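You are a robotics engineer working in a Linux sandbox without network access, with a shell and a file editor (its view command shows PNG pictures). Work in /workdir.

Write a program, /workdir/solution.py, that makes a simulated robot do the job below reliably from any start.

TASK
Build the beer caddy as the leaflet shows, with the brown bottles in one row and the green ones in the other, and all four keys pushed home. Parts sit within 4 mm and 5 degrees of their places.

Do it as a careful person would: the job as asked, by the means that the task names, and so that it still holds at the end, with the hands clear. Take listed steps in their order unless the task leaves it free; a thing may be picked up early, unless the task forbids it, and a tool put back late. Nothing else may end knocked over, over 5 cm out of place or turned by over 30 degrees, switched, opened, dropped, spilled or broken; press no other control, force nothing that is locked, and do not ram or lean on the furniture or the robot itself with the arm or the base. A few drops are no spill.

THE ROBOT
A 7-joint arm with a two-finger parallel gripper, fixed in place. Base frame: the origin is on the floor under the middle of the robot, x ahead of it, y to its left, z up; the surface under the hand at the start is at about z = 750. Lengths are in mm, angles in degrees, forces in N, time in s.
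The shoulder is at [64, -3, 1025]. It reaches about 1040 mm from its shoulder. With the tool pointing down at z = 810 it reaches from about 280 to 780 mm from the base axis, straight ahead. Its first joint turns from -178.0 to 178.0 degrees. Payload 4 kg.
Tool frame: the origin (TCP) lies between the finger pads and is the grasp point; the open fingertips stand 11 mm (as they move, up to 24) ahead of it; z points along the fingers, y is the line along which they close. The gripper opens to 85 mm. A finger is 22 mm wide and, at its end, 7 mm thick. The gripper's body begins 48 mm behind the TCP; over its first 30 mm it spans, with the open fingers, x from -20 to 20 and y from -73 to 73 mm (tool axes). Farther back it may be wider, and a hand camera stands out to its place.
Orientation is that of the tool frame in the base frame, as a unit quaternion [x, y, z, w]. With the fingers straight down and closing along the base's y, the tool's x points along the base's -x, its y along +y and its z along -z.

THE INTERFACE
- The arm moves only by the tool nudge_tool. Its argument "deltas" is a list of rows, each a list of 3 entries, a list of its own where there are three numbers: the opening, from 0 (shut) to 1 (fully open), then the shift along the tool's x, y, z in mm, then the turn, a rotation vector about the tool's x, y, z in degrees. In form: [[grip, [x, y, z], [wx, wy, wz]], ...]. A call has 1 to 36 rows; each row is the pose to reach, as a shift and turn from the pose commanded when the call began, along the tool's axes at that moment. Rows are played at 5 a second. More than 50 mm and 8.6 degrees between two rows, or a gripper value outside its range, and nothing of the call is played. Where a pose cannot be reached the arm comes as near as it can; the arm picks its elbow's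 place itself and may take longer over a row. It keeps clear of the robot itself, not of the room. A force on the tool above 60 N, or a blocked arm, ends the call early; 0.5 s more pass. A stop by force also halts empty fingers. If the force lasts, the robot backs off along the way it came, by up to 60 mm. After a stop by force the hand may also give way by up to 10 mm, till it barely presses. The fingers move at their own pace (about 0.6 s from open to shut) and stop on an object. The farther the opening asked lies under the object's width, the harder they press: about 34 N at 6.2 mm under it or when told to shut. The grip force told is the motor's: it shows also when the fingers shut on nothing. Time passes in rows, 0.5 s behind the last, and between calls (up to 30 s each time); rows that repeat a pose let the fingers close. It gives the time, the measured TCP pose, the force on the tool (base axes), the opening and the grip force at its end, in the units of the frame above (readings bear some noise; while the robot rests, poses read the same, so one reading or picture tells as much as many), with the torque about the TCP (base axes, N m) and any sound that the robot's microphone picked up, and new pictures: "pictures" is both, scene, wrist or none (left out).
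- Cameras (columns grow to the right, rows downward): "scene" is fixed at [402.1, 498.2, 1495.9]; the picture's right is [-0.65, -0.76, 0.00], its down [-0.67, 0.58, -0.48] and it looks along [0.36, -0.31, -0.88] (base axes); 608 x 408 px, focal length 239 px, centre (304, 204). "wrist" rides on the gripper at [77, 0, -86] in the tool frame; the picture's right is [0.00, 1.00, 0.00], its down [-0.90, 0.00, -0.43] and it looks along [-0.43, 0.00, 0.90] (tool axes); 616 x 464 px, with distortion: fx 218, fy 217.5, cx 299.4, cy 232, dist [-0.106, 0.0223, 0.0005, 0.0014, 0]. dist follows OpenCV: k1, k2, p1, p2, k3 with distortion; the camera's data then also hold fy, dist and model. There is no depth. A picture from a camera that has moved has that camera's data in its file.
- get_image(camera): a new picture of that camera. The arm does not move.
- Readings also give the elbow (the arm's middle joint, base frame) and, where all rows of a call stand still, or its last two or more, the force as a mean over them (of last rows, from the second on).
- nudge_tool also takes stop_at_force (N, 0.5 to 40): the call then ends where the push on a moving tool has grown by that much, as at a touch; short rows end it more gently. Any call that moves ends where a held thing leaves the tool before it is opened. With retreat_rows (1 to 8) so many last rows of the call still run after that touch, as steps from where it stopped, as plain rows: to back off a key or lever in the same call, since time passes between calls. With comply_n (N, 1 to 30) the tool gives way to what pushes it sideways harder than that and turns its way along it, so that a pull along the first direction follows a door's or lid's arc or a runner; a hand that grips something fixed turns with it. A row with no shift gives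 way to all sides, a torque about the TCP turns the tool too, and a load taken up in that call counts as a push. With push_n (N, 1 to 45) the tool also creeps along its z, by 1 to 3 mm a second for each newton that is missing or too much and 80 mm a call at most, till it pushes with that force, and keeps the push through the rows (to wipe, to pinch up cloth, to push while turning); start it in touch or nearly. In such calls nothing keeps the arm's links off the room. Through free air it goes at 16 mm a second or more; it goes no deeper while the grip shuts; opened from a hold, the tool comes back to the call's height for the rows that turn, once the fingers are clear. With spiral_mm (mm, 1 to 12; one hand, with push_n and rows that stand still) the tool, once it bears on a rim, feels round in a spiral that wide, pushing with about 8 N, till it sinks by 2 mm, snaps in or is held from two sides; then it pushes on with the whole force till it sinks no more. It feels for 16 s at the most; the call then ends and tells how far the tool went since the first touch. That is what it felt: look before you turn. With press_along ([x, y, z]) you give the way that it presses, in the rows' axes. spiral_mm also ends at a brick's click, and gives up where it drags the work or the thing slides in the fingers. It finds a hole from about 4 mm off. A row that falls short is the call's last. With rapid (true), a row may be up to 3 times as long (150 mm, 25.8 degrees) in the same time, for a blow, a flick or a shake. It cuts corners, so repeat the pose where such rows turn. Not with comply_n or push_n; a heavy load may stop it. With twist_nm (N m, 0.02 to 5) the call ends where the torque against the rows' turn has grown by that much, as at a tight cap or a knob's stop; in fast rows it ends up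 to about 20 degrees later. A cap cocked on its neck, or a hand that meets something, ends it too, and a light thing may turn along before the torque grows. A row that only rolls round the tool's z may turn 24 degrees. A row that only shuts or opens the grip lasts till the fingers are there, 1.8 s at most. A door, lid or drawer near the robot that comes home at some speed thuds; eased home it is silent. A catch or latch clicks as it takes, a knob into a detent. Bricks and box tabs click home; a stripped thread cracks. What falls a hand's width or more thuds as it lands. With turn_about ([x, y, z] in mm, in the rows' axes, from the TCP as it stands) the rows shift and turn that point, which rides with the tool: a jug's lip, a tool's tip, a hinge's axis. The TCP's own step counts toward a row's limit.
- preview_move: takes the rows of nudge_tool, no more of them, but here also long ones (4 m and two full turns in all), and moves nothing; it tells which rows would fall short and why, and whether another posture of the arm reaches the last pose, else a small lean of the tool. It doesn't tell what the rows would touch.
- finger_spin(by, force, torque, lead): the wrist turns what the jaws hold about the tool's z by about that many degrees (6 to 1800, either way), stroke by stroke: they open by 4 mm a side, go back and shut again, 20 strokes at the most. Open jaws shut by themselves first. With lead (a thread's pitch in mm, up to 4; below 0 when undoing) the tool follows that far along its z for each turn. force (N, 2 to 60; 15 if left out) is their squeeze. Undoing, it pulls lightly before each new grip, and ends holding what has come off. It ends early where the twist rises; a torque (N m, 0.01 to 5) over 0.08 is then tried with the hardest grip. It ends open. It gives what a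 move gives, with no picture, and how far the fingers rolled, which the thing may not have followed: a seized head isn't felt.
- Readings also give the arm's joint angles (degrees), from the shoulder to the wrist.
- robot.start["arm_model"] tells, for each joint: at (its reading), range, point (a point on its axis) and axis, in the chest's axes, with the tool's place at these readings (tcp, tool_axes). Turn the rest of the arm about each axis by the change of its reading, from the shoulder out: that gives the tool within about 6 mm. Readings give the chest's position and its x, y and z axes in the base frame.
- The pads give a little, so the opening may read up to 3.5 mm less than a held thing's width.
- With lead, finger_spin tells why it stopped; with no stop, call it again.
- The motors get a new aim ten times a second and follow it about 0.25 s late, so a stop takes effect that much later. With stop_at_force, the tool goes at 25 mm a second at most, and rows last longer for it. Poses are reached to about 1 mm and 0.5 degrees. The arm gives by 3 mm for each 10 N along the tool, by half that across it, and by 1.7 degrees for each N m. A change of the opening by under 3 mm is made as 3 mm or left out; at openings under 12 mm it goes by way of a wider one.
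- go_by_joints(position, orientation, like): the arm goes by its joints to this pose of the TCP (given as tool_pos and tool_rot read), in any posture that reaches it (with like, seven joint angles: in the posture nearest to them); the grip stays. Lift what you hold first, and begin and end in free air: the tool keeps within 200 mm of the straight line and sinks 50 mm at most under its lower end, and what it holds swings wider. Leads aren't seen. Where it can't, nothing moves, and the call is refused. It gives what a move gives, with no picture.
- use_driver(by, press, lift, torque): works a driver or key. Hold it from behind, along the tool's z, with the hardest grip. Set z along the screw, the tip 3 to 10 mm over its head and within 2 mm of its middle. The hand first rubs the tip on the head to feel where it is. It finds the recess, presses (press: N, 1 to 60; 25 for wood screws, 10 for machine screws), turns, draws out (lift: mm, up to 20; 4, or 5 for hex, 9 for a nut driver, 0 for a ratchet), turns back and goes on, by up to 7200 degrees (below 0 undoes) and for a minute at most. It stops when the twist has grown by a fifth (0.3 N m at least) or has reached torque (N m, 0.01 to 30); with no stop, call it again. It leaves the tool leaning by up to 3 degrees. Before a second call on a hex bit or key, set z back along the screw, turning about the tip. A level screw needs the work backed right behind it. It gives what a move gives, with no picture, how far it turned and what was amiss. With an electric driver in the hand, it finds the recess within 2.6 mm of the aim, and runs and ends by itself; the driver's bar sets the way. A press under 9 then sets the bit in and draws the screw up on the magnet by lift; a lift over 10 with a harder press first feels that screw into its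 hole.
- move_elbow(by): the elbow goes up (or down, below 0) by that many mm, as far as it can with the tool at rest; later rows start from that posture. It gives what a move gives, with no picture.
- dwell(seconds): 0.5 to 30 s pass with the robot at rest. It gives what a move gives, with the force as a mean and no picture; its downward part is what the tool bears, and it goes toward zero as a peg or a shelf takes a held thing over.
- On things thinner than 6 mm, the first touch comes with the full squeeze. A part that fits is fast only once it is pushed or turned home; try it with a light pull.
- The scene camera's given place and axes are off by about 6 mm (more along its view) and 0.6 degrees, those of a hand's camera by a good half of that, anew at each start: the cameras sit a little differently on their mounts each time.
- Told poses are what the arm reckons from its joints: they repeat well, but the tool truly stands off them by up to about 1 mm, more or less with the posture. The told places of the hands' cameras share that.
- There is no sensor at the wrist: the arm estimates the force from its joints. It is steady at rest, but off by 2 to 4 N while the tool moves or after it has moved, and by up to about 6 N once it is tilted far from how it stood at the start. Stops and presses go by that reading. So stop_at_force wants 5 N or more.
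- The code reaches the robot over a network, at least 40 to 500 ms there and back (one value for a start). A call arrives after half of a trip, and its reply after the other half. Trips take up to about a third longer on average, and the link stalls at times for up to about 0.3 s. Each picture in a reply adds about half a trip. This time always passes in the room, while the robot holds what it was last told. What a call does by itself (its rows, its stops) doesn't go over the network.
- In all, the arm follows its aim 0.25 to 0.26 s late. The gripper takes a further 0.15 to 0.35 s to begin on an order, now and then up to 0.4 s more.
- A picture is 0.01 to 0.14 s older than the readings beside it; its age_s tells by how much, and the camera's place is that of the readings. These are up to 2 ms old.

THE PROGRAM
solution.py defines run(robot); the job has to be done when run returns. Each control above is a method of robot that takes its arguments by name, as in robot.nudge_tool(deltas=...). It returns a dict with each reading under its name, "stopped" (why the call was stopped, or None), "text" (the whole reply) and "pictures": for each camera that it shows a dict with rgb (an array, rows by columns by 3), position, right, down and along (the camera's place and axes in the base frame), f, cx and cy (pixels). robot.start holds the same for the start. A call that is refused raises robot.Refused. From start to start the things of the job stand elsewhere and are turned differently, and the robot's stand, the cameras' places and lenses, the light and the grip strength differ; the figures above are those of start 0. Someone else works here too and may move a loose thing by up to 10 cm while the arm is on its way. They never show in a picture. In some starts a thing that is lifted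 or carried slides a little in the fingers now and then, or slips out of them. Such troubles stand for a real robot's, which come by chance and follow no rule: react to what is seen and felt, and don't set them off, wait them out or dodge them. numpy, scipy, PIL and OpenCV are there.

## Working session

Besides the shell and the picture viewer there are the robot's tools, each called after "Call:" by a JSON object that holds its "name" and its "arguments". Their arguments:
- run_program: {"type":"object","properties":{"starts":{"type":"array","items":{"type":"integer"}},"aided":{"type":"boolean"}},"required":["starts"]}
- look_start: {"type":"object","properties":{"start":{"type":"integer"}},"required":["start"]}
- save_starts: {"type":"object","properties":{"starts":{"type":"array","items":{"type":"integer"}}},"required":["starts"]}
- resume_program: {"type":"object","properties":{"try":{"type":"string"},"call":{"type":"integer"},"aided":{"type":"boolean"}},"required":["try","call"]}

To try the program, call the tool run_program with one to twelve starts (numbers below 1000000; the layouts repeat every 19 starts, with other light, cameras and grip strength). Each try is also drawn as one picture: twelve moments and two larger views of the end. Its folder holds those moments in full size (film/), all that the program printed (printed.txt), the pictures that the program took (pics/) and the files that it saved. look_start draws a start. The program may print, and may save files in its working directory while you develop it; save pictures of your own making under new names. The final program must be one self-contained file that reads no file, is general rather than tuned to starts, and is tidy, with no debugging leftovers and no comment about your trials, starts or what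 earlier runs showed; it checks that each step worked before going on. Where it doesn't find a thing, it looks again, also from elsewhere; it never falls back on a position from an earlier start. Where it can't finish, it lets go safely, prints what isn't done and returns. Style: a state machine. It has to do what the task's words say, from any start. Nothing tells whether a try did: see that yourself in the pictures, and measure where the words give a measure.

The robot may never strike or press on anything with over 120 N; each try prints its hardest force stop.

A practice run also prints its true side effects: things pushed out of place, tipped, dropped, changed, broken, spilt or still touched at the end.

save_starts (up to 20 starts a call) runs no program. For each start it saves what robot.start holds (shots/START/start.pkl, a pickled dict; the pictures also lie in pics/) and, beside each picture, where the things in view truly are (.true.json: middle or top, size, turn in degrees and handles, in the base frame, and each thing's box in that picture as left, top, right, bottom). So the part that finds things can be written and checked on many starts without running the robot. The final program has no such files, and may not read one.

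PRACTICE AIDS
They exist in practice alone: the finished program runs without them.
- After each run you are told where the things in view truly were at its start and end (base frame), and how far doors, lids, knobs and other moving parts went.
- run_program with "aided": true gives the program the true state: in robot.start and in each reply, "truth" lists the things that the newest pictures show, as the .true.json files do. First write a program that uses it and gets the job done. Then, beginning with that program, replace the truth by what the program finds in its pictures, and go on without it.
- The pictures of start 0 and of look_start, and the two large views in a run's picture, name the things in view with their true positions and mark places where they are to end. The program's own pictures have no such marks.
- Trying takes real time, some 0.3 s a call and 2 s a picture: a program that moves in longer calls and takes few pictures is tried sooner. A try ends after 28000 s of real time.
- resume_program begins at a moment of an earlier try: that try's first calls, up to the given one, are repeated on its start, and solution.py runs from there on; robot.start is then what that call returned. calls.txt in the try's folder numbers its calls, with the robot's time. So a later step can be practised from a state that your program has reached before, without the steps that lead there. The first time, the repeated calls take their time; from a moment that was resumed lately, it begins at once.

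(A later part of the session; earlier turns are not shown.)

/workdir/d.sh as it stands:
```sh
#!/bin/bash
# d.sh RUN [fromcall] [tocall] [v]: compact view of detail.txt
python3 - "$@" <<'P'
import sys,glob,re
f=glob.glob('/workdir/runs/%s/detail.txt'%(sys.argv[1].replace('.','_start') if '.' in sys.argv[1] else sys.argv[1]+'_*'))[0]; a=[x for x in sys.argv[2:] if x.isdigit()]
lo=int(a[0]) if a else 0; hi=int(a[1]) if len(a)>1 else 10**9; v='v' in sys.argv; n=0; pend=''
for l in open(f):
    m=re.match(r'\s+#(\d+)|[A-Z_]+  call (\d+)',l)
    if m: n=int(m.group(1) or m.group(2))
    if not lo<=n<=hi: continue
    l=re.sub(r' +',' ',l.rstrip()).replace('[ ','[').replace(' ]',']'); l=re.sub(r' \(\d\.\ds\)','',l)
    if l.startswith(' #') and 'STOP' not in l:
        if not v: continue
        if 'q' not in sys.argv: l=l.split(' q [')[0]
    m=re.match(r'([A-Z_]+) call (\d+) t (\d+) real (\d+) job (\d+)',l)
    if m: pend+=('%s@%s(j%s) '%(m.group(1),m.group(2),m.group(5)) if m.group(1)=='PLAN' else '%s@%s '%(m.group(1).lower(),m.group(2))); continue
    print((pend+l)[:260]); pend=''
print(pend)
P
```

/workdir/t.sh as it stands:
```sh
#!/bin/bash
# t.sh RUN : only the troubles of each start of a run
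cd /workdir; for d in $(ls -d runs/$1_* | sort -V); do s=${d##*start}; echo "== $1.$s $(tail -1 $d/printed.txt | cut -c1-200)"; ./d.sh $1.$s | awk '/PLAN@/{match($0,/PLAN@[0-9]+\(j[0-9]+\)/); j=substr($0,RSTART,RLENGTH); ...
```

```bash
cd /workdir && for s in 1 2 4 6; do echo == $s; ./d.sh 018.$s | awk '/PLAN@[0-9]+\(j15\)/{f=1} f{print}' | head -48 | cut -c1-190; done
```

```text
== 1
PLAN@487(j15)  plan handle: handle at [501.9 275.2 778.] tilt 0 g0 -> [0. 0. 238.1]
inspect@487 pick@487  [141] refit pic 489 handle d [-0.2 0.8 -0.] sh 0.98 n 159 T-est [0.3 0. 0.] yaw 0.1 tilt 0/0.0
carry@494  [143] slide pic 496 SLID [-0.4 0.1 1.] sh 0.83 n 65 T-est [-0.6 0.8 2.3] yaw 0.4 tilt 0/0.9
TROUBLE the handle has slid in the fingers
recover@496 carry@497  [144] slide pic 499 SLID [0.3 -0.9 -0.9] sh 0.90 n 65 T-est [0.1 0.6 -0.1] yaw -0.2 tilt 1/0.9
 [145] slide pic 501 SLID [0.3 1. -0.9] sh 0.94 n 65 T-est [-0.5 -0.5 -1.2] yaw 0.2 tilt 0/1.0
 [146] slide pic 503 still sh 0.94 n 65 T-est [-0.2 -0.4 -1.6] yaw 0.3 tilt 1/0.1
align@504  [147] slide pic 505 SLID [-0.1 -0.9 0.5] sh 0.90 n 65 T-est [-0.5 0.2 -0.4] yaw 0.3 tilt 1/0.6
 [148] hold pic 505 xzp [-0.1 0. -0.1] cad [0.7 -1.6 0. -0.1 0.] sh 0.80 n 52 sup 0.87 T-est [-0.7 0.3 -0.7] yaw 0.3 tilt 1/0.5 | T-est [-0.9 1.3 -0.]
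insert@505  touch beyond -0.7
release@513 survey@515  [149] panel pic 531 (array([501.8, 275.7, 778.]), 'T-est [-0.2 -0.3 0.] yaw -0.3 tilt 0/0.0')
 [150] key pic 531 score 0.97 at [572.1 163. 757.] z [-100. 0. 0.] T-est [-0. -0. -0.1] yaw -27.7 tilt 90/90.0
 [151] key pic 531 score 0.81 at [572.7 315.9 780.] z [0. 0. 100.] T-est [-0.2 -0.2 0.] yaw -1.4 tilt 0/0.0
 [152] stock pic 531 ['handl 501,275 t0', 'key 572,162 t90', 'key 572,315 t0']
PLAN@531(j15)  plan handle: handle at [501.8 275.7 778.] tilt 0 g0 -> [0. 0. 238.1]
inspect@531 pick@531  [153] refit pic 533 handle d [-0.4 0.4 -0.1] sh 0.97 n 156 T-est [-0.6 0.1 0.] yaw -0.2 tilt 0/0.0
carry@538  [155] slide pic 540 SLID [-0.3 -0.9 0.8] sh 0.78 n 71 T-est [0.2 0.6 1.2] yaw 0.2 tilt 0/0.9
TROUBLE the handle has slid in the fingers
recover@540 carry@541  [156] slide pic 543 SLID [0.4 0.5 -1.2] sh 0.88 n 71 T-est [0.5 0. -1.7] yaw -0.0 tilt 1/1.2
 [157] slide pic 545 still sh 0.88 n 71 T-est [-0.2 0.3 -1.7] yaw -0.0 tilt 1/0.3
align@546  [158] slide pic 547 still sh 0.89 n 71 T-est [-0.2 -0.5 -0.9] yaw -0.0 tilt 1/0.3
 [159] hold pic 547 xzp [-0.6 -0.2 -0.] cad [1. -1.8 0. 0.1 0.] sh 0.69 n 47 sup 0.83 T-est [-0.8 -0.6 -1.3] yaw -0.1 tilt 1/0.3 | T-est [-1.4 1.2 -0.]
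insert@547  touch beyond -0.5
release@555 survey@557  [160] panel pic 573 (array([502.5, 275.8, 778.]), 'T-est [0.5 -0.2 0.] yaw -0.1 tilt 0/0.0')
 [161] key pic 573 score 0.97 at [572.2 162.8 757.] z [-100. 0. 0.] T-est [-0. 0.1 -0.2] yaw -27.4 tilt 90/90.0
 [162] key pic 573 score 0.76 at [572.9 315.6 780.] z [0. 0. 100.] T-est [0.1 -0.4 0.] yaw -1.9 tilt 0/0.0
 [163] stock pic 573 ['handl 502,275 t0', 'key 572,162 t90', 'key 572,315 t0']
PLAN@573(j15)  plan handle: handle at [502.5 275.8 778.] tilt 0 g0 -> [0. 0. 238.1]
inspect@573 pick@573  [164] refit pic 575 handle d [-0.3 0.3 -0.] sh 0.94 n 151 T-est [0.2 0.1 0.] yaw -0.1 tilt 0/0.0
carry@580  [166] slide pic 582 still sh 0.74 n 66 T-est [-0.2 -0. 0.5] yaw 0.3 tilt 0/0.0
align@583  [167] slide pic 584 SLID [-0.2 0.7 -0.] sh 0.82 n 66 T-est [-0.7 0.6 0.7] yaw 0.3 tilt 0/0.0
TROUBLE the handle has slid in the fingers
recover@584 carry@585  [168] slide pic 587 still sh 0.52 n 66 T-est [-0.1 0.5 0.2] yaw -0.3 tilt 0/0.1
align@588  [169] slide pic 589 SLID [0.2 -0.3 -0.] sh 0.86 n 66 T-est [-0.2 -0.2 0.5] yaw -0.4 tilt 0/0.1
 [170] hold pic 589 xzp [-0.4 -0.2 -0.1] cad [0.6 -1.2 0. 0.1 0.] sh 0.83 n 57 sup 0.87 T-est [-0.6 -0.2 -0.] yaw -0.4 tilt 0/0.1 | T-est [-0.9 0.8 -0.]
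insert@589  touch beyond 3.8
release@599 survey@601  [171] panel pic 617 (array([503.2, 276. , 778.]), 'T-est [0.2 0. 0.] yaw -0.2 tilt 0/0.0')
 [172] key pic 617 score 0.96 at [572. 163. 757.] z [-100. 0. 0.] T-est [-0. -0. -0.] yaw -27.6 tilt 90/90.0
 [173] key pic 617 score 0.72 at [572.9 316. 780.] z [0. 0. 100.] T-est [-0.1 -0. 0.] yaw -1.3 tilt 0/0.0
 [174] stock pic 617 ['handl 503,276 t0', 'key 572,162 t90', 'key 572,316 t0']
PLAN@617(j15)  plan handle: handle at [503.2 276. 778.] tilt 0 g0 -> [0. 0. 238.1]
inspect@617 pick@617  [175] refit pic 619 handle d [-0.8 0.2 -0.1] sh 0.96 n 155 T-est [-0.6 0.2 0.] yaw -0.1 tilt 0/0.0
carry@624  [177] slide pic 626 SLID [-0.7 -0.8 2.4] sh 0.67 n 71 T-est [-1. 1.3 5.] yaw 0.2 tilt 0/2.6
TROUBLE the handle has slid in the fingers
recover@626 carry@627  #628 STOP stopped in row 29: the held thing left the tool; the command [1. 1.4 1.1]
TROUBLE the arm was stopped on its way
recover@628 survey@630  [178] panel pic 646 (array([503.7, 275.6, 778.]), 'T-est [-0.3 -0.4 0.] yaw -0.1 tilt 0/0.0')
 [179] key pic 646 score 0.95 at [572. 163. 757.] z [-100. 0. 0.] T-est [-0. 0. -0.] yaw -27.5 tilt 90/90.0
== 2
PLAN@558(j15)  plan handle: handle at [479.1 222.2 778.] tilt 0 g0 -> [0. 0. 238.1]
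inspect@558 pick@558  [163] refit pic 560 handle d [-0.5 0.4 -0.] sh 0.94 n 141 T-est [1.3 -1.7 0.] yaw -0.0 tilt 0/0.0
carry@565  [165] slide pic 567 SLID [0.3 1. -0.9] sh 0.69 n 65 T-est [-0.2 -0. -0.6] yaw -0.3 tilt 0/0.7
TROUBLE the handle has slid in the fingers
recover@567 carry@568  UNEXPECTED caddy handle [480.0, 222.0, 831.0] yaw 0.0 tilt 4 off 7
 [166] slide pic 570 SLID [-0.8 -1.7 2.5] sh 0.92 n 65 T-est [-1.3 0.6 -3.1] yaw -0.3 tilt 4/2.5
 [167] slide pic 572 SLID [-0.2 0.3 0.6] sh 0.92 n 65 T-est [-1.2 -0. -2.] yaw -0.3 tilt 1/0.5
 [168] slide pic 574 still sh 0.91 n 65 T-est [-1.2 0.3 -2.1] yaw 0.3 tilt 0/0.0
align@575  [169] slide pic 576 still sh 0.94 n 65 T-est [-1.2 0.3 -2.] yaw 0.3 tilt 0/0.0
 [170] hold pic 576 xzp [0.1 0.2 -0.] cad [-0.7 0.3 0.2 -0. 0.] sh 0.64 n 43 sup 0.81 T-est [-1.1 1.4 -1.8] yaw 0.6 tilt 0/0.1 | T-est [-1.6 -1.7 -0.2]
insert@576  touch beyond -0.3
release@584 survey@586  [171] panel pic 602 (array([478.3, 222. , 778.]), 'T-est [-0.7 1. 0.] yaw -0.3 tilt 0/0.0')
 [172] key pic 602 score 0.75 at [562.9 117.2 761.] z [0. 100. 0.] T-est [0.6 -0. 1.5] yaw -0.2 tilt 90/90.0
 [173] key pic 602 score 0.96 at [396.8 187.3 780.] z [0. 0. 100.] T-est [-1.4 -1. 0.] yaw -1.9 tilt 0/0.0
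 [174] stock pic 602 ['handl 478,222 t0', 'key 396,187 t0', 'key 562,117 t90']
PLAN@602(j15)  plan handle: handle at [478.3 222. 778.] tilt 0 g0 -> [0. 0. 238.1]
inspect@602 pick@602  [175] refit pic 604 handle d [0. 0.4 -0.1] sh 0.94 n 142 T-est [-0.6 1.5 0.] yaw -0.2 tilt 0/0.0
carry@609  UNEXPECTED caddy handle [440.0, 226.0, 1000.0] yaw 90.0 tilt 4 off 8
 [177] slide pic 611 SLID [-1.9 1.7 7.7] sh 0.60 n 65 T-est [-0.7 0. 10.7] yaw 0.0 tilt 4/7.9
TROUBLE the handle has slid in the fingers
recover@611 carry@612  UNEXPECTED caddy handle [480.0, 221.0, 848.0] yaw 0.0 tilt 4 off 11
 [178] slide pic 614 SLID [1. -0.9 -4.8] sh 0.97 n 65 T-est [-1.3 1. -1.] yaw -0.3 tilt 4/4.8
 [179] slide pic 616 still sh 0.88 n 65 T-est [-1.3 0.8 -1.5] yaw -0.4 tilt 1/0.2
align@617  [180] slide pic 618 still sh 0.89 n 65 T-est [-1.6 0.7 -1.1] yaw -0.4 tilt 1/0.2
 [181] hold pic 618 xzp [-0.3 -0.1 -0.1] cad [0.2 0.5 0.3 -0.1 0.] sh 0.72 n 47 sup 0.84 T-est [-1.9 1.4 -1.3] yaw -0.2 tilt 1/0.2 | T-est [-1.7 -1.8 -0.3]
insert@618  touch beyond 0.1
release@626 survey@628  [182] panel pic 644 (array([479. , 222.3, 778.]), 'T-est [-1. 1.3 0.] yaw -0.2 tilt 0/0.0')
 [183] key pic 644 score 0.76 at [562.9 117.1 761.] z [0. 100. 0.] T-est [0.6 -0. 1.4] yaw -0.6 tilt 90/90.0
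 [184] key pic 644 score 0.96 at [396.9 187.5 780.] z [0. 0. 100.] T-est [-1.7 -1. 0.] yaw -2.4 tilt 0/0.0
 [185] stock pic 644 ['handl 478,222 t0', 'key 396,187 t0', 'key 562,117 t90']
PLAN@644(j15)  plan handle: handle at [479. 222.3 778.] tilt 0 g0 -> [0. 0. 238.1]
inspect@644 pick@644  [186] refit pic 646 handle d [-0.3 0.4 -0.1] sh 0.97 n 146 T-est [-1.3 1.6 0.] yaw -0.1 tilt 0/0.0
carry@651  UNEXPECTED caddy handle [441.0, 226.0, 1001.0] yaw 90.0 tilt 3 off 6
 [188] slide pic 653 SLID [-0.3 1.1 1.5] sh 0.77 n 63 T-est [0.2 0.5 -1.9] yaw -0.2 tilt 3/1.6
TROUBLE the handle has slid in the fingers
recover@653 carry@654  [189] slide pic 656 SLID [-0.2 -1.2 0.7] sh 0.93 n 63 T-est [-1.1 0.4 -2.] yaw -0.3 tilt 2/0.9
 [190] slide pic 658 still sh 0.89 n 63 T-est [-1.1 1.1 -2.6] yaw -0.3 tilt 1/0.2
align@659  [191] slide pic 660 still sh 0.92 n 63 T-est [-1.3 1.3 -2.9] yaw -0.3 tilt 1/0.2
 [192] hold pic 660 xzp [0.1 0.1 -0.] cad [0.1 1. 0.2 -0.2 0.] sh 0.74 n 48 sup 0.86 T-est [-1.2 2. -2.8] yaw -0.1 tilt 1/0.2 | T-est [-1.7 -2.2 -0.2]
insert@660  touch beyond 0.1
release@668 survey@670  [193] panel pic 686 (array([479. , 222.7, 778.]), 'T-est [-1. 1.7 0.] yaw -0.2 tilt 0/0.0')
 [194] key pic 686 score 0.74 at [562.8 117.3 761.] z [0. 100. 0.] T-est [0.7 -0. 1.7] yaw -0.7 tilt 90/90.0
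 [195] key pic 686 score 0.98 at [397. 187.9 780.] z [0. 0. 100.] T-est [-1. -0.9 0.] yaw -0.9 tilt 0/0.0
 [196] stock pic 686 ['handl 479,222 t0', 'key 396,187 t0', 'key 562,117 t90']
PLAN@686(j15)  plan handle: handle at [479. 222.7 778.] tilt 0 g0 -> [0. 0. 238.1]
inspect@686 pick@686  [197] refit pic 689 handle d [-0.2 0.3 -0.1] sh 0.93 n 141 T-est [-1.2 2. 0.] yaw -0.2 tilt 0/0.0
carry@694  [199] slide pic 696 SLID [0.5 1.8 -1.5] sh 0.80 n 66 T-est [-0. 1. -1.4] yaw -0.2 tilt 0/1.4
TROUBLE the handle has slid in the fingers
== 4
PLAN@516(j15)  plan handle: handle at [473.2 183.3 778.] tilt 0 g0 -> [0. 0. 238.1]
inspect@516 pick@516  [152] refit pic 518 handle d [-0.6 0.3 0.1] sh 0.88 n 149 T-est [0.4 -0.6 0.] yaw 0.1 tilt 0/0.0
carry@523  UNEXPECTED caddy handle [422.0, 188.0, 1001.0] yaw 89.0 tilt 4 off 8
 [154] slide pic 525 SLID [-0.7 2. 1.4] sh 0.90 n 66 T-est [-0.7 -0.5 -2.5] yaw -0.5 tilt 4/1.4
TROUBLE the handle has slid in the fingers
recover@525 carry@526  [155] slide pic 528 SLID [-0.3 -1.4 0.7] sh 0.83 n 66 T-est [-0.1 0.1 -2.6] yaw 0.1 tilt 2/1.0
 [156] slide pic 530 still sh 0.83 n 66 T-est [-0.6 0.2 -3.] yaw 0.1 tilt 1/0.2
align@531  [157] slide pic 532 still sh 0.83 n 66 T-est [-1. -0.7 -2.8] yaw 0.0 tilt 1/0.2
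 [158] hold pic 532 xzp [-0.5 -0. 0.1] cad [-0.1 0.7 0. -0.2 0.] sh 0.77 n 59 sup 0.91 T-est [-1.5 -0.5 -2.7] yaw 0.1 tilt 1/0.1 | T-est [-0.5 -0.8 -0.]
insert@532  touch beyond 0.4
release@540 survey@542  [159] panel pic 558 (array([473.7, 183.7, 778.]), 'T-est [-0.3 0.7 0.] yaw -0.0 tilt 0/0.0')
 [160] key pic 558 score 0.87 at [550.3 248.4 780.] z [0. 0. 100.] T-est [-0.3 -0.3 0.] yaw 0.1 tilt 0/0.0
 [161] key pic 558 score 0.86 at [353.2 129.6 782.] z [0. 0. 100.] T-est [-0.6 0.2 0.] yaw 2.6 tilt 0/0.0
 [162] key pic 558 score 0.91 at [352.6 129.6 780.] z [0. 0. 100.] T-est [-0.6 -0.4 2.] yaw 3.6 tilt 0/0.0
 [163] stock pic 558 ['handl 473,183 t0', 'key 550,248 t0', 'key 353,129 t0']
PLAN@558(j15)  plan handle: handle at [473.7 183.7 778.] tilt 0 g0 -> [0. 0. 238.1]
inspect@558 pick@558  [164] refit pic 560 handle d [-0.5 0. 0.1] sh 0.90 n 150 T-est [-0.8 0.7 0.] yaw -0.1 tilt 0/0.0
carry@565  UNEXPECTED caddy handle [422.0, 187.0, 1002.0] yaw 89.0 tilt 3 off 6
 [166] slide pic 567 SLID [-0.4 2. 1.3] sh 0.90 n 67 T-est [-0.2 -0.7 -0.7] yaw -0.2 tilt 3/1.3
TROUBLE the handle has slid in the fingers
recover@567 carry@568  [167] slide pic 570 SLID [-0.2 -1.4 0.4] sh 0.91 n 67 T-est [0.2 -0.3 -1.9] yaw -0.1 tilt 2/0.5
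 [168] slide pic 572 still sh 0.88 n 67 T-est [0.2 -0.5 -1.9] yaw -0.1 tilt 1/0.2
align@573  [169] slide pic 574 still sh 0.86 n 67 T-est [0.5 -0.2 -2.2] yaw -0.1 tilt 1/0.2
 [170] hold pic 574 xzp [-0.9 -0.5 -0.] cad [0.1 0.7 0.1 -0.1 0.] sh 0.69 n 54 sup 0.84 T-est [-0.4 0.5 -2.8] yaw 0.1 tilt 1/0.2 | T-est [-0.7 -0.9 -0.1]
insert@574  touch beyond 0.1
release@582 survey@584  [171] panel pic 600 (array([473.8, 184.1, 778.]), 'T-est [-0.2 0.1 0.] yaw -0.2 tilt 0/0.0')
 [172] key pic 600 score 0.86 at [550.2 248.7 780.] z [0. 0. 100.] T-est [-0.1 0.3 0.] yaw -0.5 tilt 0/0.0
 [173] key pic 600 score 0.86 at [353.6 129.9 782.] z [0. 0. 100.] T-est [0.1 0.6 0.] yaw 1.5 tilt 0/0.0
 [174] key pic 600 score 0.90 at [352.9 129.9 780.] z [0. 0. 100.] T-est [0.1 -0.1 2.] yaw 1.6 tilt 0/0.0
 [175] stock pic 600 ['handl 473,184 t0', 'key 550,248 t0', 'key 353,129 t0']
PLAN@600(j15)  plan handle: handle at [473.8 184.1 778.] tilt 0 g0 -> [0. 0. 238.1]
inspect@600 pick@600  [176] refit pic 602 handle d [-0.4 -0.2 0.] sh 0.92 n 156 T-est [-0.5 -0. 0.] yaw -0.3 tilt 0/0.0
carry@607  [178] slide pic 609 SLID [0.1 1.3 -0.3] sh 0.84 n 65 T-est [-0.7 -0.2 1.2] yaw -0.2 tilt 0/0.2
TROUBLE the handle has slid in the fingers
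recover@609 carry@610  UNEXPECTED caddy handle [474.0, 185.0, 833.0] yaw 0.0 tilt 3 off 5
 [179] slide pic 612 SLID [-0.5 -1.8 2.] sh 0.89 n 65 T-est [0.4 -1. -1.7] yaw -0.4 tilt 3/2.2
 [180] slide pic 614 SLID [-0.2 0.2 1.1] sh 0.89 n 65 T-est [0.1 -0.3 0.1] yaw -0.5 tilt 1/1.0
 [181] slide pic 616 SLID [-0.1 -0.5 -0.1] sh 0.90 n 65 T-est [0.1 -0.2 -0.6] yaw -0.4 tilt 0/0.0
align@617  [182] slide pic 618 SLID [0.1 0.8 -0.3] sh 0.90 n 65 T-est [-0.5 -0.4 -0.4] yaw -0.4 tilt 0/0.3
 [183] hold pic 618 xzp [-0.4 -0.1 -0.1] cad [0.3 0.6 0. -0.1 0.] sh 0.71 n 57 sup 0.89 T-est [-0.9 0.5 -0.6] yaw -0.2 tilt 0/0.3 | T-est [-0.9 -0.9 -0.]
insert@618  touch beyond -0.1
release@626 survey@628  [184] panel pic 644 (array([473.6, 184.4, 778.]), 'T-est [-0.4 0.4 0.] yaw -0.3 tilt 0/0.0')
 [185] key pic 644 score 0.90 at [550.2 249.2 780.] z [0. 0. 100.] T-est [-0.2 -0.2 0.] yaw -1.1 tilt 0/0.0
 [186] key pic 644 score 0.86 at [353.6 130.1 782.] z [0. 0. 100.] T-est [-0.1 0.6 0.] yaw 1.9 tilt 0/0.0
 [187] key pic 644 score 0.92 at [353. 129.9 780.] z [0. 0. 100.] T-est [0.1 0. 2.] yaw 3.1 tilt 0/0.0
 [188] stock pic 644 ['handl 473,184 t0', 'key 550,249 t0', 'key 353,130 t0']
PLAN@644(j15)  plan handle: handle at [473.6 184.4 778.] tilt 0 g0 -> [0. 0. 238.1]
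inspect@644 pick@644  [189] refit pic 646 handle d [0.2 -0.2 0.1] sh 0.92 n 154 T-est [-0.2 0.2 0.] yaw -0.4 tilt 0/0.0
== 6
PLAN@439(j15)  plan handle: handle at [480. 171.5 778.] tilt 0 g0 -> [0. 0. 238.1]
inspect@439 pick@439  [128] refit pic 441 handle d [-0.6 0.7 0.1] sh 0.95 n 159 T-est [0.6 -1.2 0.] yaw 0.0 tilt 0/0.0
carry@446  [130] slide pic 448 SLID [0.2 2.2 -0.9] sh 0.73 n 74 T-est [-0.4 -0.6 0.1] yaw 0.2 tilt 0/0.8
TROUBLE the handle has slid in the fingers
recover@448 carry@449  [131] slide pic 451 SLID [-0.2 -1.4 0.4] sh 0.96 n 74 T-est [-0.4 -0.7 -0.1] yaw -0.1 tilt 1/0.5
 [132] slide pic 453 still sh 0.90 n 74 T-est [-0.2 -0.6 -0.3] yaw -0.1 tilt 1/0.1
align@454  [133] slide pic 455 still sh 0.96 n 74 T-est [-0.4 -0.2 -0.7] yaw -0.0 tilt 1/0.1
 [134] hold pic 455 xzp [-0.9 0. 0.1] cad [-0.8 1.2 0.3 -0.1 0.] sh 0.69 n 51 sup 0.91 T-est [-1.3 0.5 -0.5] yaw 0.2 tilt 1/0.1 | T-est [-0.4 -1.9 -0.3]
insert@455  touch beyond 0.8
release@463 survey@465  [135] panel pic 481 (array([480.6, 172.4, 778.]), 'T-est [-0.4 0.4 0.] yaw -0.1 tilt 0/0.0')
 [136] key pic 481 score 0.94 at [425.3 247.6 780.] z [0. 0. 100.] T-est [-0.9 0.3 0.] yaw -1.1 tilt 0/0.0
 [137] key pic 481 score 1.03 at [350.9 85. 772.] z [0. 0. 100.] T-est [-0.1 1. 0.] yaw 1.8 tilt 0/0.0
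 [138] stock pic 481 ['handl 480,172 t0', 'key 350,84 t0', 'key 425,247 t0']
PLAN@481(j15)  plan handle: handle at [480.6 172.4 778.] tilt 0 g0 -> [0. 0. 238.1]
inspect@481 pick@481  [139] refit pic 484 handle d [0. 0.5 -0.] sh 0.95 n 158 T-est [-0.4 0.9 0.] yaw -0.0 tilt 0/0.0
carry@489  [141] slide pic 491 SLID [0.1 1.5 -0.3] sh 0.74 n 74 T-est [-0.4 1. 0.7] yaw -0.0 tilt 0/0.3
TROUBLE the handle has slid in the fingers
recover@491 carry@492  [142] slide pic 494 SLID [-0.1 -1.5 0.1] sh 0.93 n 74 T-est [-0.8 0.2 -0.8] yaw 0.8 tilt 0/0.2
 [143] slide pic 496 still sh 0.90 n 74 T-est [-0.9 0.2 -0.5] yaw 0.4 tilt 0/0.3
align@497  [144] slide pic 498 still sh 0.93 n 74 T-est [-0.1 -0.1 -0.4] yaw -0.2 tilt 0/0.2
 [145] hold pic 498 xzp [-0.3 0.1 -0.] cad [0.2 0.8 0.2 -0.3 0.] sh 0.67 n 48 sup 0.91 T-est [-0.5 0.6 -0.4] yaw -0.0 tilt 0/0.2 | T-est [-0.7 -1.7 -0.2]
insert@498  touch beyond 0.2
release@506 survey@508  [146] panel pic 524 (array([480.8, 172.6, 778.]), 'T-est [-0.2 0.6 0.] yaw -0.4 tilt 0/0.0')
 [147] key pic 524 score 0.96 at [425.5 247.9 780.] z [0. 0. 100.] T-est [-0.4 -0.3 0.] yaw -2.4 tilt 0/0.0
 [148] key pic 524 score 1.01 at [350.9 85. 772.] z [0. 0. 100.] T-est [-0.2 1. 0.] yaw 1.6 tilt 0/0.0
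 [149] stock pic 524 ['handl 480,172 t0', 'key 425,247 t0', 'key 350,84 t0']
PLAN@524(j15)  plan handle: handle at [480.8 172.6 778.] tilt 0 g0 -> [0. 0. 238.1]
inspect@524 pick@524  [150] refit pic 526 handle d [-0.2 0.3 -0.1] sh 0.94 n 160 T-est [-0.4 1. 0.] yaw -0.3 tilt 0/0.0
carry@531  [152] slide pic 533 SLID [0. 1.4 -0.7] sh 0.73 n 76 T-est [-0.2 -0.5 -0.3] yaw 0.1 tilt 0/0.4
TROUBLE the handle has slid in the fingers
recover@533 carry@534  [153] slide pic 536 SLID [-0.1 -1.2 0.4] sh 0.93 n 76 T-est [-0.1 0.3 -0.7] yaw -0.1 tilt 1/0.8
 [154] slide pic 538 still sh 0.93 n 76 T-est [-0.4 -0.3 -0.7] yaw -0.1 tilt 1/0.2
align@539  [155] slide pic 540 still sh 0.91 n 76 T-est [-0.4 -0.2 -0.5] yaw -0.1 tilt 1/0.2
 [156] hold pic 540 xzp [-0.3 -0.1 -0.1] cad [0. 1.2 0.2 -0.3 0.] sh 0.74 n 55 sup 0.90 T-est [-0.7 0.4 -0.7] yaw 0.0 tilt 1/0.2 | T-est [-0.7 -2.1 -0.2]
insert@540  touch beyond 0.1
release@548 survey@550  [157] panel pic 566 (array([481.2, 172.8, 778.]), 'T-est [-0.8 0.8 0.] yaw 0.4 tilt 0/0.0')
 [158] key pic 566 score 0.95 at [425.5 248.4 780.] z [0. 0. 100.] T-est [-0.6 0.1 0.] yaw -2.7 tilt 0/0.0
 [159] key pic 566 score 1.03 at [351. 84.8 772.] z [0. 0. 100.] T-est [-0. 0.8 0.] yaw 0.9 tilt 0/0.0
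 [160] stock pic 566 ['handl 481,172 t0', 'key 350,84 t0', 'key 425,248 t0']
PLAN@566(j15)  plan handle: handle at [481.2 172.8 778.] tilt 0 g0 -> [0. 0. 238.1]
inspect@566 pick@566  [161] refit pic 568 handle d [0. 0.6 -0.] sh 0.97 n 162 T-est [-0.7 1.4 0.] yaw 0.4 tilt 0/0.0
carry@573  [163] slide pic 575 SLID [0.2 1. -0.9] sh 0.81 n 74 T-est [-1. 0.2 -0.8] yaw -0.0 tilt 0/1.0
TROUBLE the handle has slid in the fingers
recover@575 carry@576  [164] slide pic 578 SLID [-0.2 -1.5 1.2] sh 0.97 n 74 T-est [-0.7 0.3 0.1] yaw 0.2 tilt 1/1.1
 [165] slide pic 580 still sh 0.92 n 74 T-est [-0.6 0.5 -0.1] yaw 0.2 tilt 0/0.2
align@581  [166] slide pic 582 still sh 0.91 n 74 T-est [-0.1 -0.1 0.3] yaw 0.2 tilt 0/0.2
 [167] hold pic 582 xzp [-0.4 0.3 -0.1] cad [0.3 1.2 0.2 -0.2 0.] sh 0.60 n 42 sup 0.91 T-est [-0.5 0.6 0.5] yaw 0.4 tilt 0/0.1 | T-est [-0.8 -2. -0.2]
insert@582  touch beyond 0.2Traceback (most recent call last):
  File "<stdin>", line 14, in <module>
BrokenPipeError: [Errno 32] Broken pipe
```

```bash
cd /workdir && python3 show.py 018.4 153 154 155 156 full s=1 c=2 && cp v/a.png v/b.png && ./d.sh 018.4 644 760 | cut -c1-200
```

```text
PLAN@644(j15)  plan handle: handle at [473.6 184.4 778.] tilt 0 g0 -> [0. 0. 238.1]
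inspect@644 pick@644  [189] refit pic 646 handle d [0.2 -0.2 0.1] sh 0.92 n 154 T-est [-0.2 0.2 0.] yaw -0.4 tilt 0/0.0
carry@651  [191] slide pic 653 SLID [0.1 1.4 0.] sh 0.94 n 66 T-est [-0.7 -0.5 1.3] yaw -0.2 tilt 0/0.0
TROUBLE the handle has slid in the fingers
recover@653 carry@654  [192] slide pic 657 SLID [-0. -1.6 -0.3] sh 0.92 n 66 T-est [-0.1 -0.7 -0.3] yaw -0.2 tilt 0/0.3
 [193] slide pic 659 still sh 0.89 n 66 T-est [-0. -0.3 -0.2] yaw 0.5 tilt 0/0.1
align@660  [194] slide pic 661 still sh 0.88 n 66 T-est [-0. -0.9 -0.4] yaw 0.5 tilt 0/0.1
 [195] hold pic 661 xzp [-0.4 -0.4 -0.1] cad [0.1 0.7 0. -0.2 0.] sh 0.62 n 42 sup 0.83 T-est [-0.5 -0.3 -1.1] yaw 0.7 tilt 0/0.2 | T-est [-0.8 -0.9 -0.]
insert@661  touch beyond -0.5
release@669 survey@671  [196] panel pic 687 (array([474.8, 184.5, 778.]), 'T-est [-0.2 0.5 0.] yaw 0.6 tilt 0/0.0')
 [197] key pic 687 score 0.86 at [550.2 249.5 780.] z [0. 0. 100.] T-est [-0.3 -0.4 0.] yaw -0.4 tilt 0/0.0
 [198] key pic 687 score 0.87 at [353.7 130.1 782.] z [0. 0. 100.] T-est [-0.1 0.7 0.] yaw 2.4 tilt 0/0.0
 [199] key pic 687 score 0.92 at [353.2 130. 780.] z [0. 0. 100.] T-est [-0. 0.2 2.] yaw 3.2 tilt 0/0.0
 [200] stock pic 687 ['handl 474,184 t0', 'key 550,249 t0', 'key 353,130 t0']
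PLAN@687(j15)  plan handle: handle at [474.8 184.5 778.] tilt 0 g1 -> [0. 0. 238.1]
inspect@687 pick@687  [201] refit pic 689 handle d [-0.2 -0.1 -0.] sh 0.90 n 194 T-est [-0.4 0.4 0.] yaw 0.6 tilt 0/0.0
carry@694  [203] slide pic 696 SLID [-0. 1. 0.9] sh 0.87 n 89 T-est [-0.4 -0.3 2.9] yaw -0.3 tilt 0/1.0
 [204] slide pic 698 still sh 0.91 n 89 T-est [-0.8 0.3 2.7] yaw -0.2 tilt 1/0.2
align@699  [205] slide pic 700 still sh 0.95 n 89 T-est [-0.7 0.2 2.6] yaw -0.2 tilt 1/0.3
 [206] hold pic 700 xzp [0. -0.4 -0.1] cad [-0. -0. 0. -0. 0.] sh 0.87 n 84 sup 0.71 T-est [-0.6 1.1 2.] yaw -0.0 tilt 1/0.2 | T-est [-0.8 -0.2 -0.]
insert@700  #704 STOP stopped in row 18: the force on the tool changed by as much [-0.5 1.2 -0.4]
TROUBLE the part is stuck
recover@704 carry@705  UNEXPECTED caddy floor [419.0, -160.0, 763.0] yaw 90.0 tilt 0 off 45
 UNEXPECTED caddy end [419.0, -262.0, 884.0] yaw -90.0 tilt 0 off 72
 UNEXPECTED caddy side [487.0, -161.0, 825.0] yaw 90.0 tilt 0 off 59
 UNEXPECTED short divider [419.0, -194.0, 806.0] yaw -90.0 tilt 1 off 32
 UNEXPECTED caddy end [420.0, -60.0, 884.0] yaw -90.0 tilt 1 off 45
 UNEXPECTED caddy side [352.0, -160.0, 825.0] yaw 90.0 tilt 0 off 58
 UNEXPECTED short divider [419.0, -128.0, 806.0] yaw -90.0 tilt 1 off 8
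 UNEXPECTED long divider [419.0, -161.0, 803.0] yaw 90.0 tilt 0 off 41
 UNEXPECTED wedge key [419.0, -277.0, 776.0] yaw 90.0 tilt 0 off 73
 UNEXPECTED wedge key [420.0, -44.0, 776.0] yaw 90.0 tilt 0 off 32
 UNEXPECTED amber ale bottle [386.0, -161.0, 871.0] yaw 126.0 tilt 0 off 8
 UNEXPECTED amber ale bottle [386.0, -229.0, 871.0] yaw 105.0 tilt 0 off 52
 UNEXPECTED amber ale bottle [388.0, -93.0, 871.0] yaw -25.0 tilt 0 off 5
 [207] slide pic 707 SLID [0.3 0.3 -1.] sh 0.90 n 89 T-est [-0.8 0.2 1.1] yaw 0.1 tilt 1/0.9
 [208] slide pic 709 still sh 0.95 n 89 T-est [-1.5 0.9 1.8] yaw 0.8 tilt 0/0.2
align@710  [209] slide pic 711 still sh 0.96 n 89 T-est [-1.2 0.4 1.8] yaw 0.8 tilt 0/0.2
 [210] hold pic 711 xzp [0.1 0.1 -0.] cad [-0. -1. -0. -0.5 0.] sh 0.85 n 79 sup 0.73 T-est [-1. 0.4 1.9] yaw 0.7 tilt 0/0.2 | T-est [-71.8 0.4 0.]
 [211] slide pic 713 still sh 0.90 n 89 T-est [-0.9 1. 1.9] yaw 0.7 tilt 0/0.3
 [212] hold pic 713 xzp [-0.3 0.2 -0.] cad [0. 0. 0. 0. 0.] sh 0.85 n 80 sup 0.67 T-est [-1.2 0.6 2.] yaw 0.6 tilt 0/0.2 | T-est [-71.8 0.4 0.]
insert@713  #717 STOP stopped in row 18: the force on the tool changed by as much [0.8 3. 0.3]
TROUBLE the part is stuck
recover@717 carry@718  UNEXPECTED caddy floor [419.0, -161.0, 763.0] yaw 90.0 tilt 0 off 45
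 UNEXPECTED caddy end [419.0, -263.0, 884.0] yaw -90.0 tilt 0 off 73
 UNEXPECTED caddy side [352.0, -161.0, 825.0] yaw 90.0 tilt 0 off 58
 UNEXPECTED amber ale bottle [388.0, -94.0, 871.0] yaw -25.0 tilt 0 off 6
 [213] slide pic 720 SLID [-0.1 -1.3 -0.8] sh 0.93 n 89 T-est [-0.6 0.4 -1.6] yaw 0.1 tilt 0/0.9
 [214] slide pic 722 still sh 0.95 n 89 T-est [-0.3 0.5 -1.9] yaw 0.6 tilt 0/0.2
align@723  [215] slide pic 724 still sh 0.88 n 89 T-est [-1. -0. -0.8] yaw 0.6 tilt 0/0.2
 [216] hold pic 724 xzp [0. -0.3 -0.] cad [-3.1 1. 0.3 -0.1 0.] sh 0.65 n 58 sup 0.39 T-est [-0.9 0.4 -1.2] yaw 0.7 tilt 0/0.3 | T-est [-69.7 -0.7 -0.3]
insert@724  touch beyond 0.0
release@732 survey@734 TROUBLE the caddy is not to be seen
recover@750 survey@751 
```

View /workdir/v/b.png

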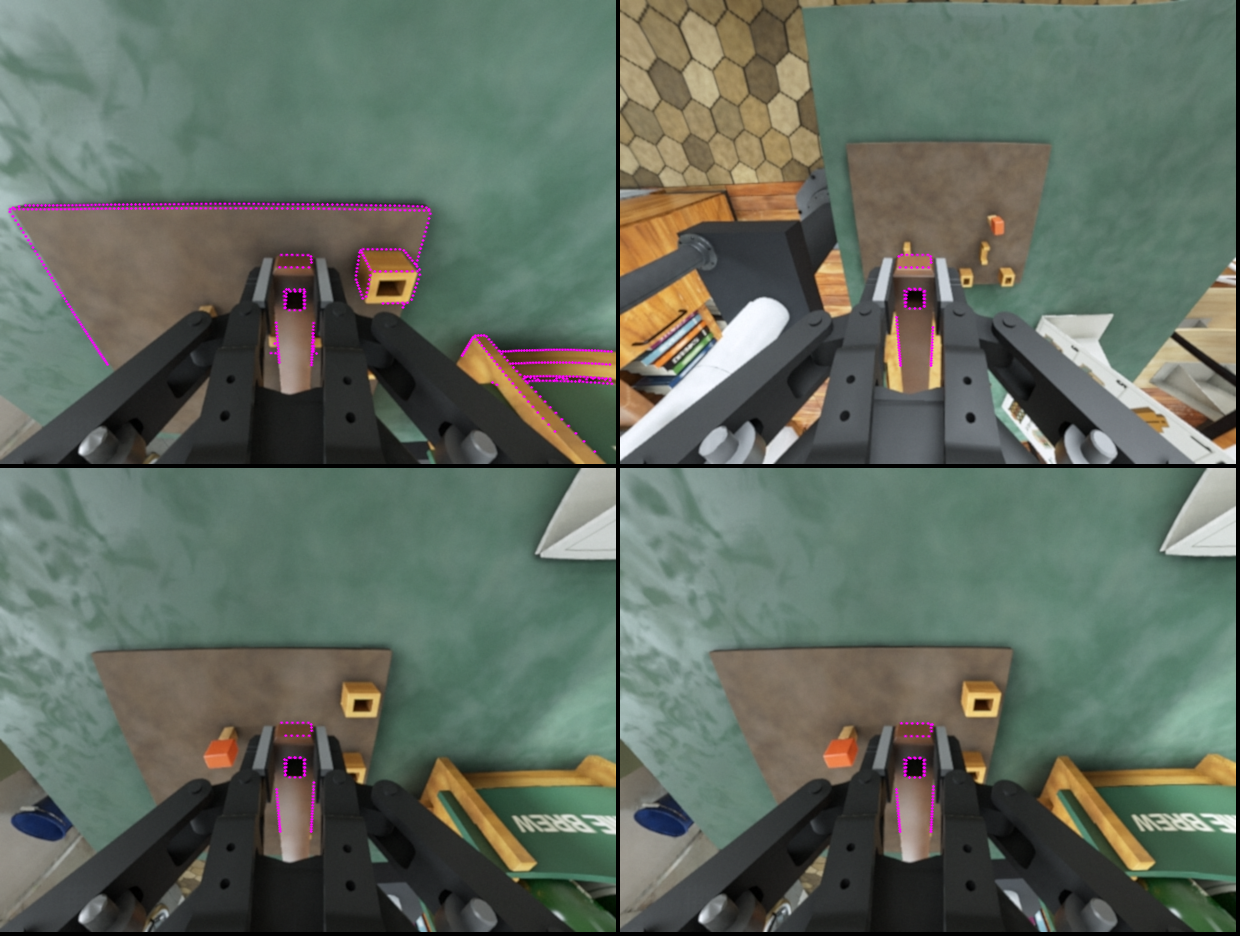

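```bash
cd /workdir && sed -i 's/|Traceback|SLID/|Traceback/; s/head -${2:-25}/head -${2:-25} /' t.sh && sed -i 's#./d.sh $1.$s |#./d.sh $1.$s 2>/dev/null |#' t.sh && ./t.sh 018 200 | grep -v UNEXPECTED | cut -c1-170 | awk '/^PLAN/{p=$0;next} {if(p){print p;p=""} print}' | grep -v "handle has slid"
```

```text
== 018.1 END job 16 calls 1179 t 2689 real 3236
PLAN@328(j10) brown bottle: brown bottle at [503.6 343.6 853.5] tilt 0 g0 -> [-65.6 33. 2
     carry@335  #336 STOP {'out of reach, approached as far as the arm can': 'row 12 (row 12: joint 6 at its end (1 is at the shoulder); short by 9.0 mm an
     TROUBLE the arm was stopped on its way
     recover@336  #337 STOP {'out of reach, approached as far as the arm can': 'row 3 (row 3: joint 6 at its end (1 is at the shoulder); short by 6.0 mm an
     carry@337  #338 STOP {'out of reach, approached as far as the arm can': 'row 2 (row 2: joint 6 at its end (1 is at the shoulder); short by 9.0 mm and 
     TROUBLE the arm was stopped on its way
     recover@338  #339 STOP {'out of reach, approached as far as the arm can': 'row 4 (row 4: joint 6 at its end (1 is at the shoulder); short by 6.0 mm an
PLAN@487(j15) handle: handle at [501.9 275.2 778.] tilt 0 g0 -> [0. 0. 238.1]
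PLAN@531(j15) handle: handle at [501.8 275.7 778.] tilt 0 g0 -> [0. 0. 238.1]
PLAN@573(j15) handle: handle at [502.5 275.8 778.] tilt 0 g0 -> [0. 0. 238.1]
PLAN@617(j15) handle: handle at [503.2 276. 778.] tilt 0 g0 -> [0. 0. 238.1]
     recover@626 carry@627  #628 STOP stopped in row 29: the held thing left the tool; the command [1. 1.4 1.1]
     TROUBLE the arm was stopped on its way
PLAN@646(j15) handle: handle at [503.7 275.6 778.] tilt 0 g1 -> [0. 0. 238.1]
     insert@664  #668 STOP stopped in row 4: the force on the tool changed by as much a [0.1 0.8 -0.4]
     TROUBLE the part is stuck
     insert@677  #681 STOP stopped in row 6: the force on the tool changed by as much a [0.2 1.8 0.3]
     TROUBLE the part is stuck
PLAN@715(j15) handle: handle at [503.7 275.5 778.] tilt 0 g2 -> [0. 0. 238.1]
PLAN@760(j15) None
     TROUBLE no way to take a handle
PLAN@777(j15) handle: handle at [504.1 275.4 778.] tilt 0 g0 -> [0. 0. 238.1]
     insert@792  #796 STOP stopped in row 17: the force on the tool changed by as much [-0.3 -1.8 -0.7]
     TROUBLE the part is stuck
PLAN@842(j16) handle key: key at [604.8 0.1 772.] tilt 0 g0 -> [-115.4 0. 232.]
     TROUBLE the caddy is not where it was
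     TROUBLE the caddy is not where it was
PLAN@897(j16) handle key: key at [604.9 -2.2 772.] tilt 0 g0 -> [-115.4 0. 232.]
     TROUBLE the caddy is not where it was
     TROUBLE the caddy is not where it was
PLAN@950(j16) handle key: key at [604.5 -2.9 772.] tilt 0 g0 -> [-115.4 0. 232.]
     TROUBLE the caddy is not where it was
     TROUBLE the caddy is not where it was
PLAN@1001(j16) handle key: key at [605.1 -3. 772.] tilt 0 g0 -> [-115.4 0. 232.]
     TROUBLE the caddy is not where it was
     TROUBLE the caddy is not where it was
PLAN@1052(j16) handle key: key at [605.2 -3.1 772.] tilt 0 g0 -> [-115.4 0. 232.]
     TROUBLE the caddy is not where it was
     TROUBLE the caddy is not where it was
PLAN@1105(j16) handle key: key at [605.5 -3.4 772.] tilt 0 g0 -> [-115.4 0. 232.]
     TROUBLE the caddy is not where it was
     TROUBLE the caddy is not where it was
PLAN@1158(j16) handle key: key at [605.6 -4.9 772.] tilt 0 g0 -> [-115.4 0. 232.]
     TROUBLE the caddy is not where it was
     recover@1174 let_go@1175  #1176 STOP stopped in row 14: the force on the tool changed by as much [0. 0.3 5.2]
      #1177 STOP {'heard': 'thud'} [0. -0.4 2.1]
== 018.2 END job 18 calls 966 t 2297 real 2738
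PLAN@397(j11) brown bottle: brown bottle at [630.8 25.5 777.6] tilt 90 g5 -> [0. 33. 26.]
     TROUBLE the brown bottle is not where it was
PLAN@418(j11) brown bottle: brown bottle at [643. 26.6 775.5] tilt 89 g5 -> [0. 33. 26.]
     TROUBLE the brown bottle has slid in the fingers
     recover@432 carry@433  #434 STOP stopped in row 24: the held thing left the tool; the command [1.7 -2.2 1.9]
     TROUBLE the arm was stopped on its way
PLAN@558(j15) handle: handle at [479.1 222.2 778.] tilt 0 g0 -> [0. 0. 238.1]
PLAN@602(j15) handle: handle at [478.3 222. 778.] tilt 0 g0 -> [0. 0. 238.1]
PLAN@644(j15) handle: handle at [479. 222.3 778.] tilt 0 g0 -> [0. 0. 238.1]
PLAN@686(j15) handle: handle at [479. 222.7 778.] tilt 0 g0 -> [0. 0. 238.1]
PLAN@752(j16) handle key: key at [397.1 187.8 780.] tilt 0 g0 -> [115.4 0. 232.]
      #764 STOP stopped in row 6: the held thing left the tool; the commande [0.1 -0.4 -0.1]
     TROUBLE the hand touched something
PLAN@835(j17) handle key: key at [330.3 549.6 772.] tilt 0 g0 -> [-115.4 0. 232.]
     TROUBLE the key has slid in the fingers
PLAN@883(j17) handle key: key at [329.4 550.3 772.] tilt 0 g0 -> [-115.4 0. 232.]
     carry@894  #895 STOP stopped in row 17: the held thing left the tool; the command {'heard': 'thud'} [0.8 0. 1.7]
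     TROUBLE the arm was stopped on its way
== 018.4 END job 15 calls 837 t 1805 real 2216
PLAN@438(j13) green bottle: green bottle at [368.7 339.2 853.5] tilt 0 g0 -> [-65.6 -33. 
      #446 STOP stopped in row 6: the held thing left the tool; the commande [-0.9 -0.8 0.1]
     TROUBLE the hand touched something
PLAN@516(j15) handle: handle at [473.2 183.3 778.] tilt 0 g0 -> [0. 0. 238.1]
PLAN@558(j15) handle: handle at [473.7 183.7 778.] tilt 0 g0 -> [0. 0. 238.1]
PLAN@600(j15) handle: handle at [473.8 184.1 778.] tilt 0 g0 -> [0. 0. 238.1]
PLAN@644(j15) handle: handle at [473.6 184.4 778.] tilt 0 g0 -> [0. 0. 238.1]
PLAN@687(j15) handle: handle at [474.8 184.5 778.] tilt 0 g1 -> [0. 0. 238.1]
     insert@700  #704 STOP stopped in row 18: the force on the tool changed by as much [-0.5 1.2 -0.4]
     TROUBLE the part is stuck
     insert@713  #717 STOP stopped in row 18: the force on the tool changed by as much [0.8 3. 0.3]
     TROUBLE the part is stuck
     release@732 survey@734 TROUBLE the caddy is not to be seen
     recover@750 survey@751 TROUBLE the caddy is not to be seen
     recover@767 survey@768 TROUBLE the caddy is not to be seen
     recover@784 survey@785 TROUBLE the caddy is not to be seen
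     recover@801 survey@802 TROUBLE the caddy is not to be seen
     recover@818 survey@819 TROUBLE the caddy is not to be seen
== 018.6 END job 18 calls 725 t 1770 real 2176
PLAN@439(j15) handle: handle at [480. 171.5 778.] tilt 0 g0 -> [0. 0. 238.1]
PLAN@481(j15) handle: handle at [480.6 172.4 778.] tilt 0 g0 -> [0. 0. 238.1]
PLAN@524(j15) handle: handle at [480.8 172.6 778.] tilt 0 g0 -> [0. 0. 238.1]
PLAN@566(j15) handle: handle at [481.2 172.8 778.] tilt 0 g0 -> [0. 0. 238.1]
PLAN@631(j16) handle key: key at [425.1 249. 780.] tilt 0 g0 -> [115.4 0. 232.]
     insert@648 TROUBLE the part does not go in
```

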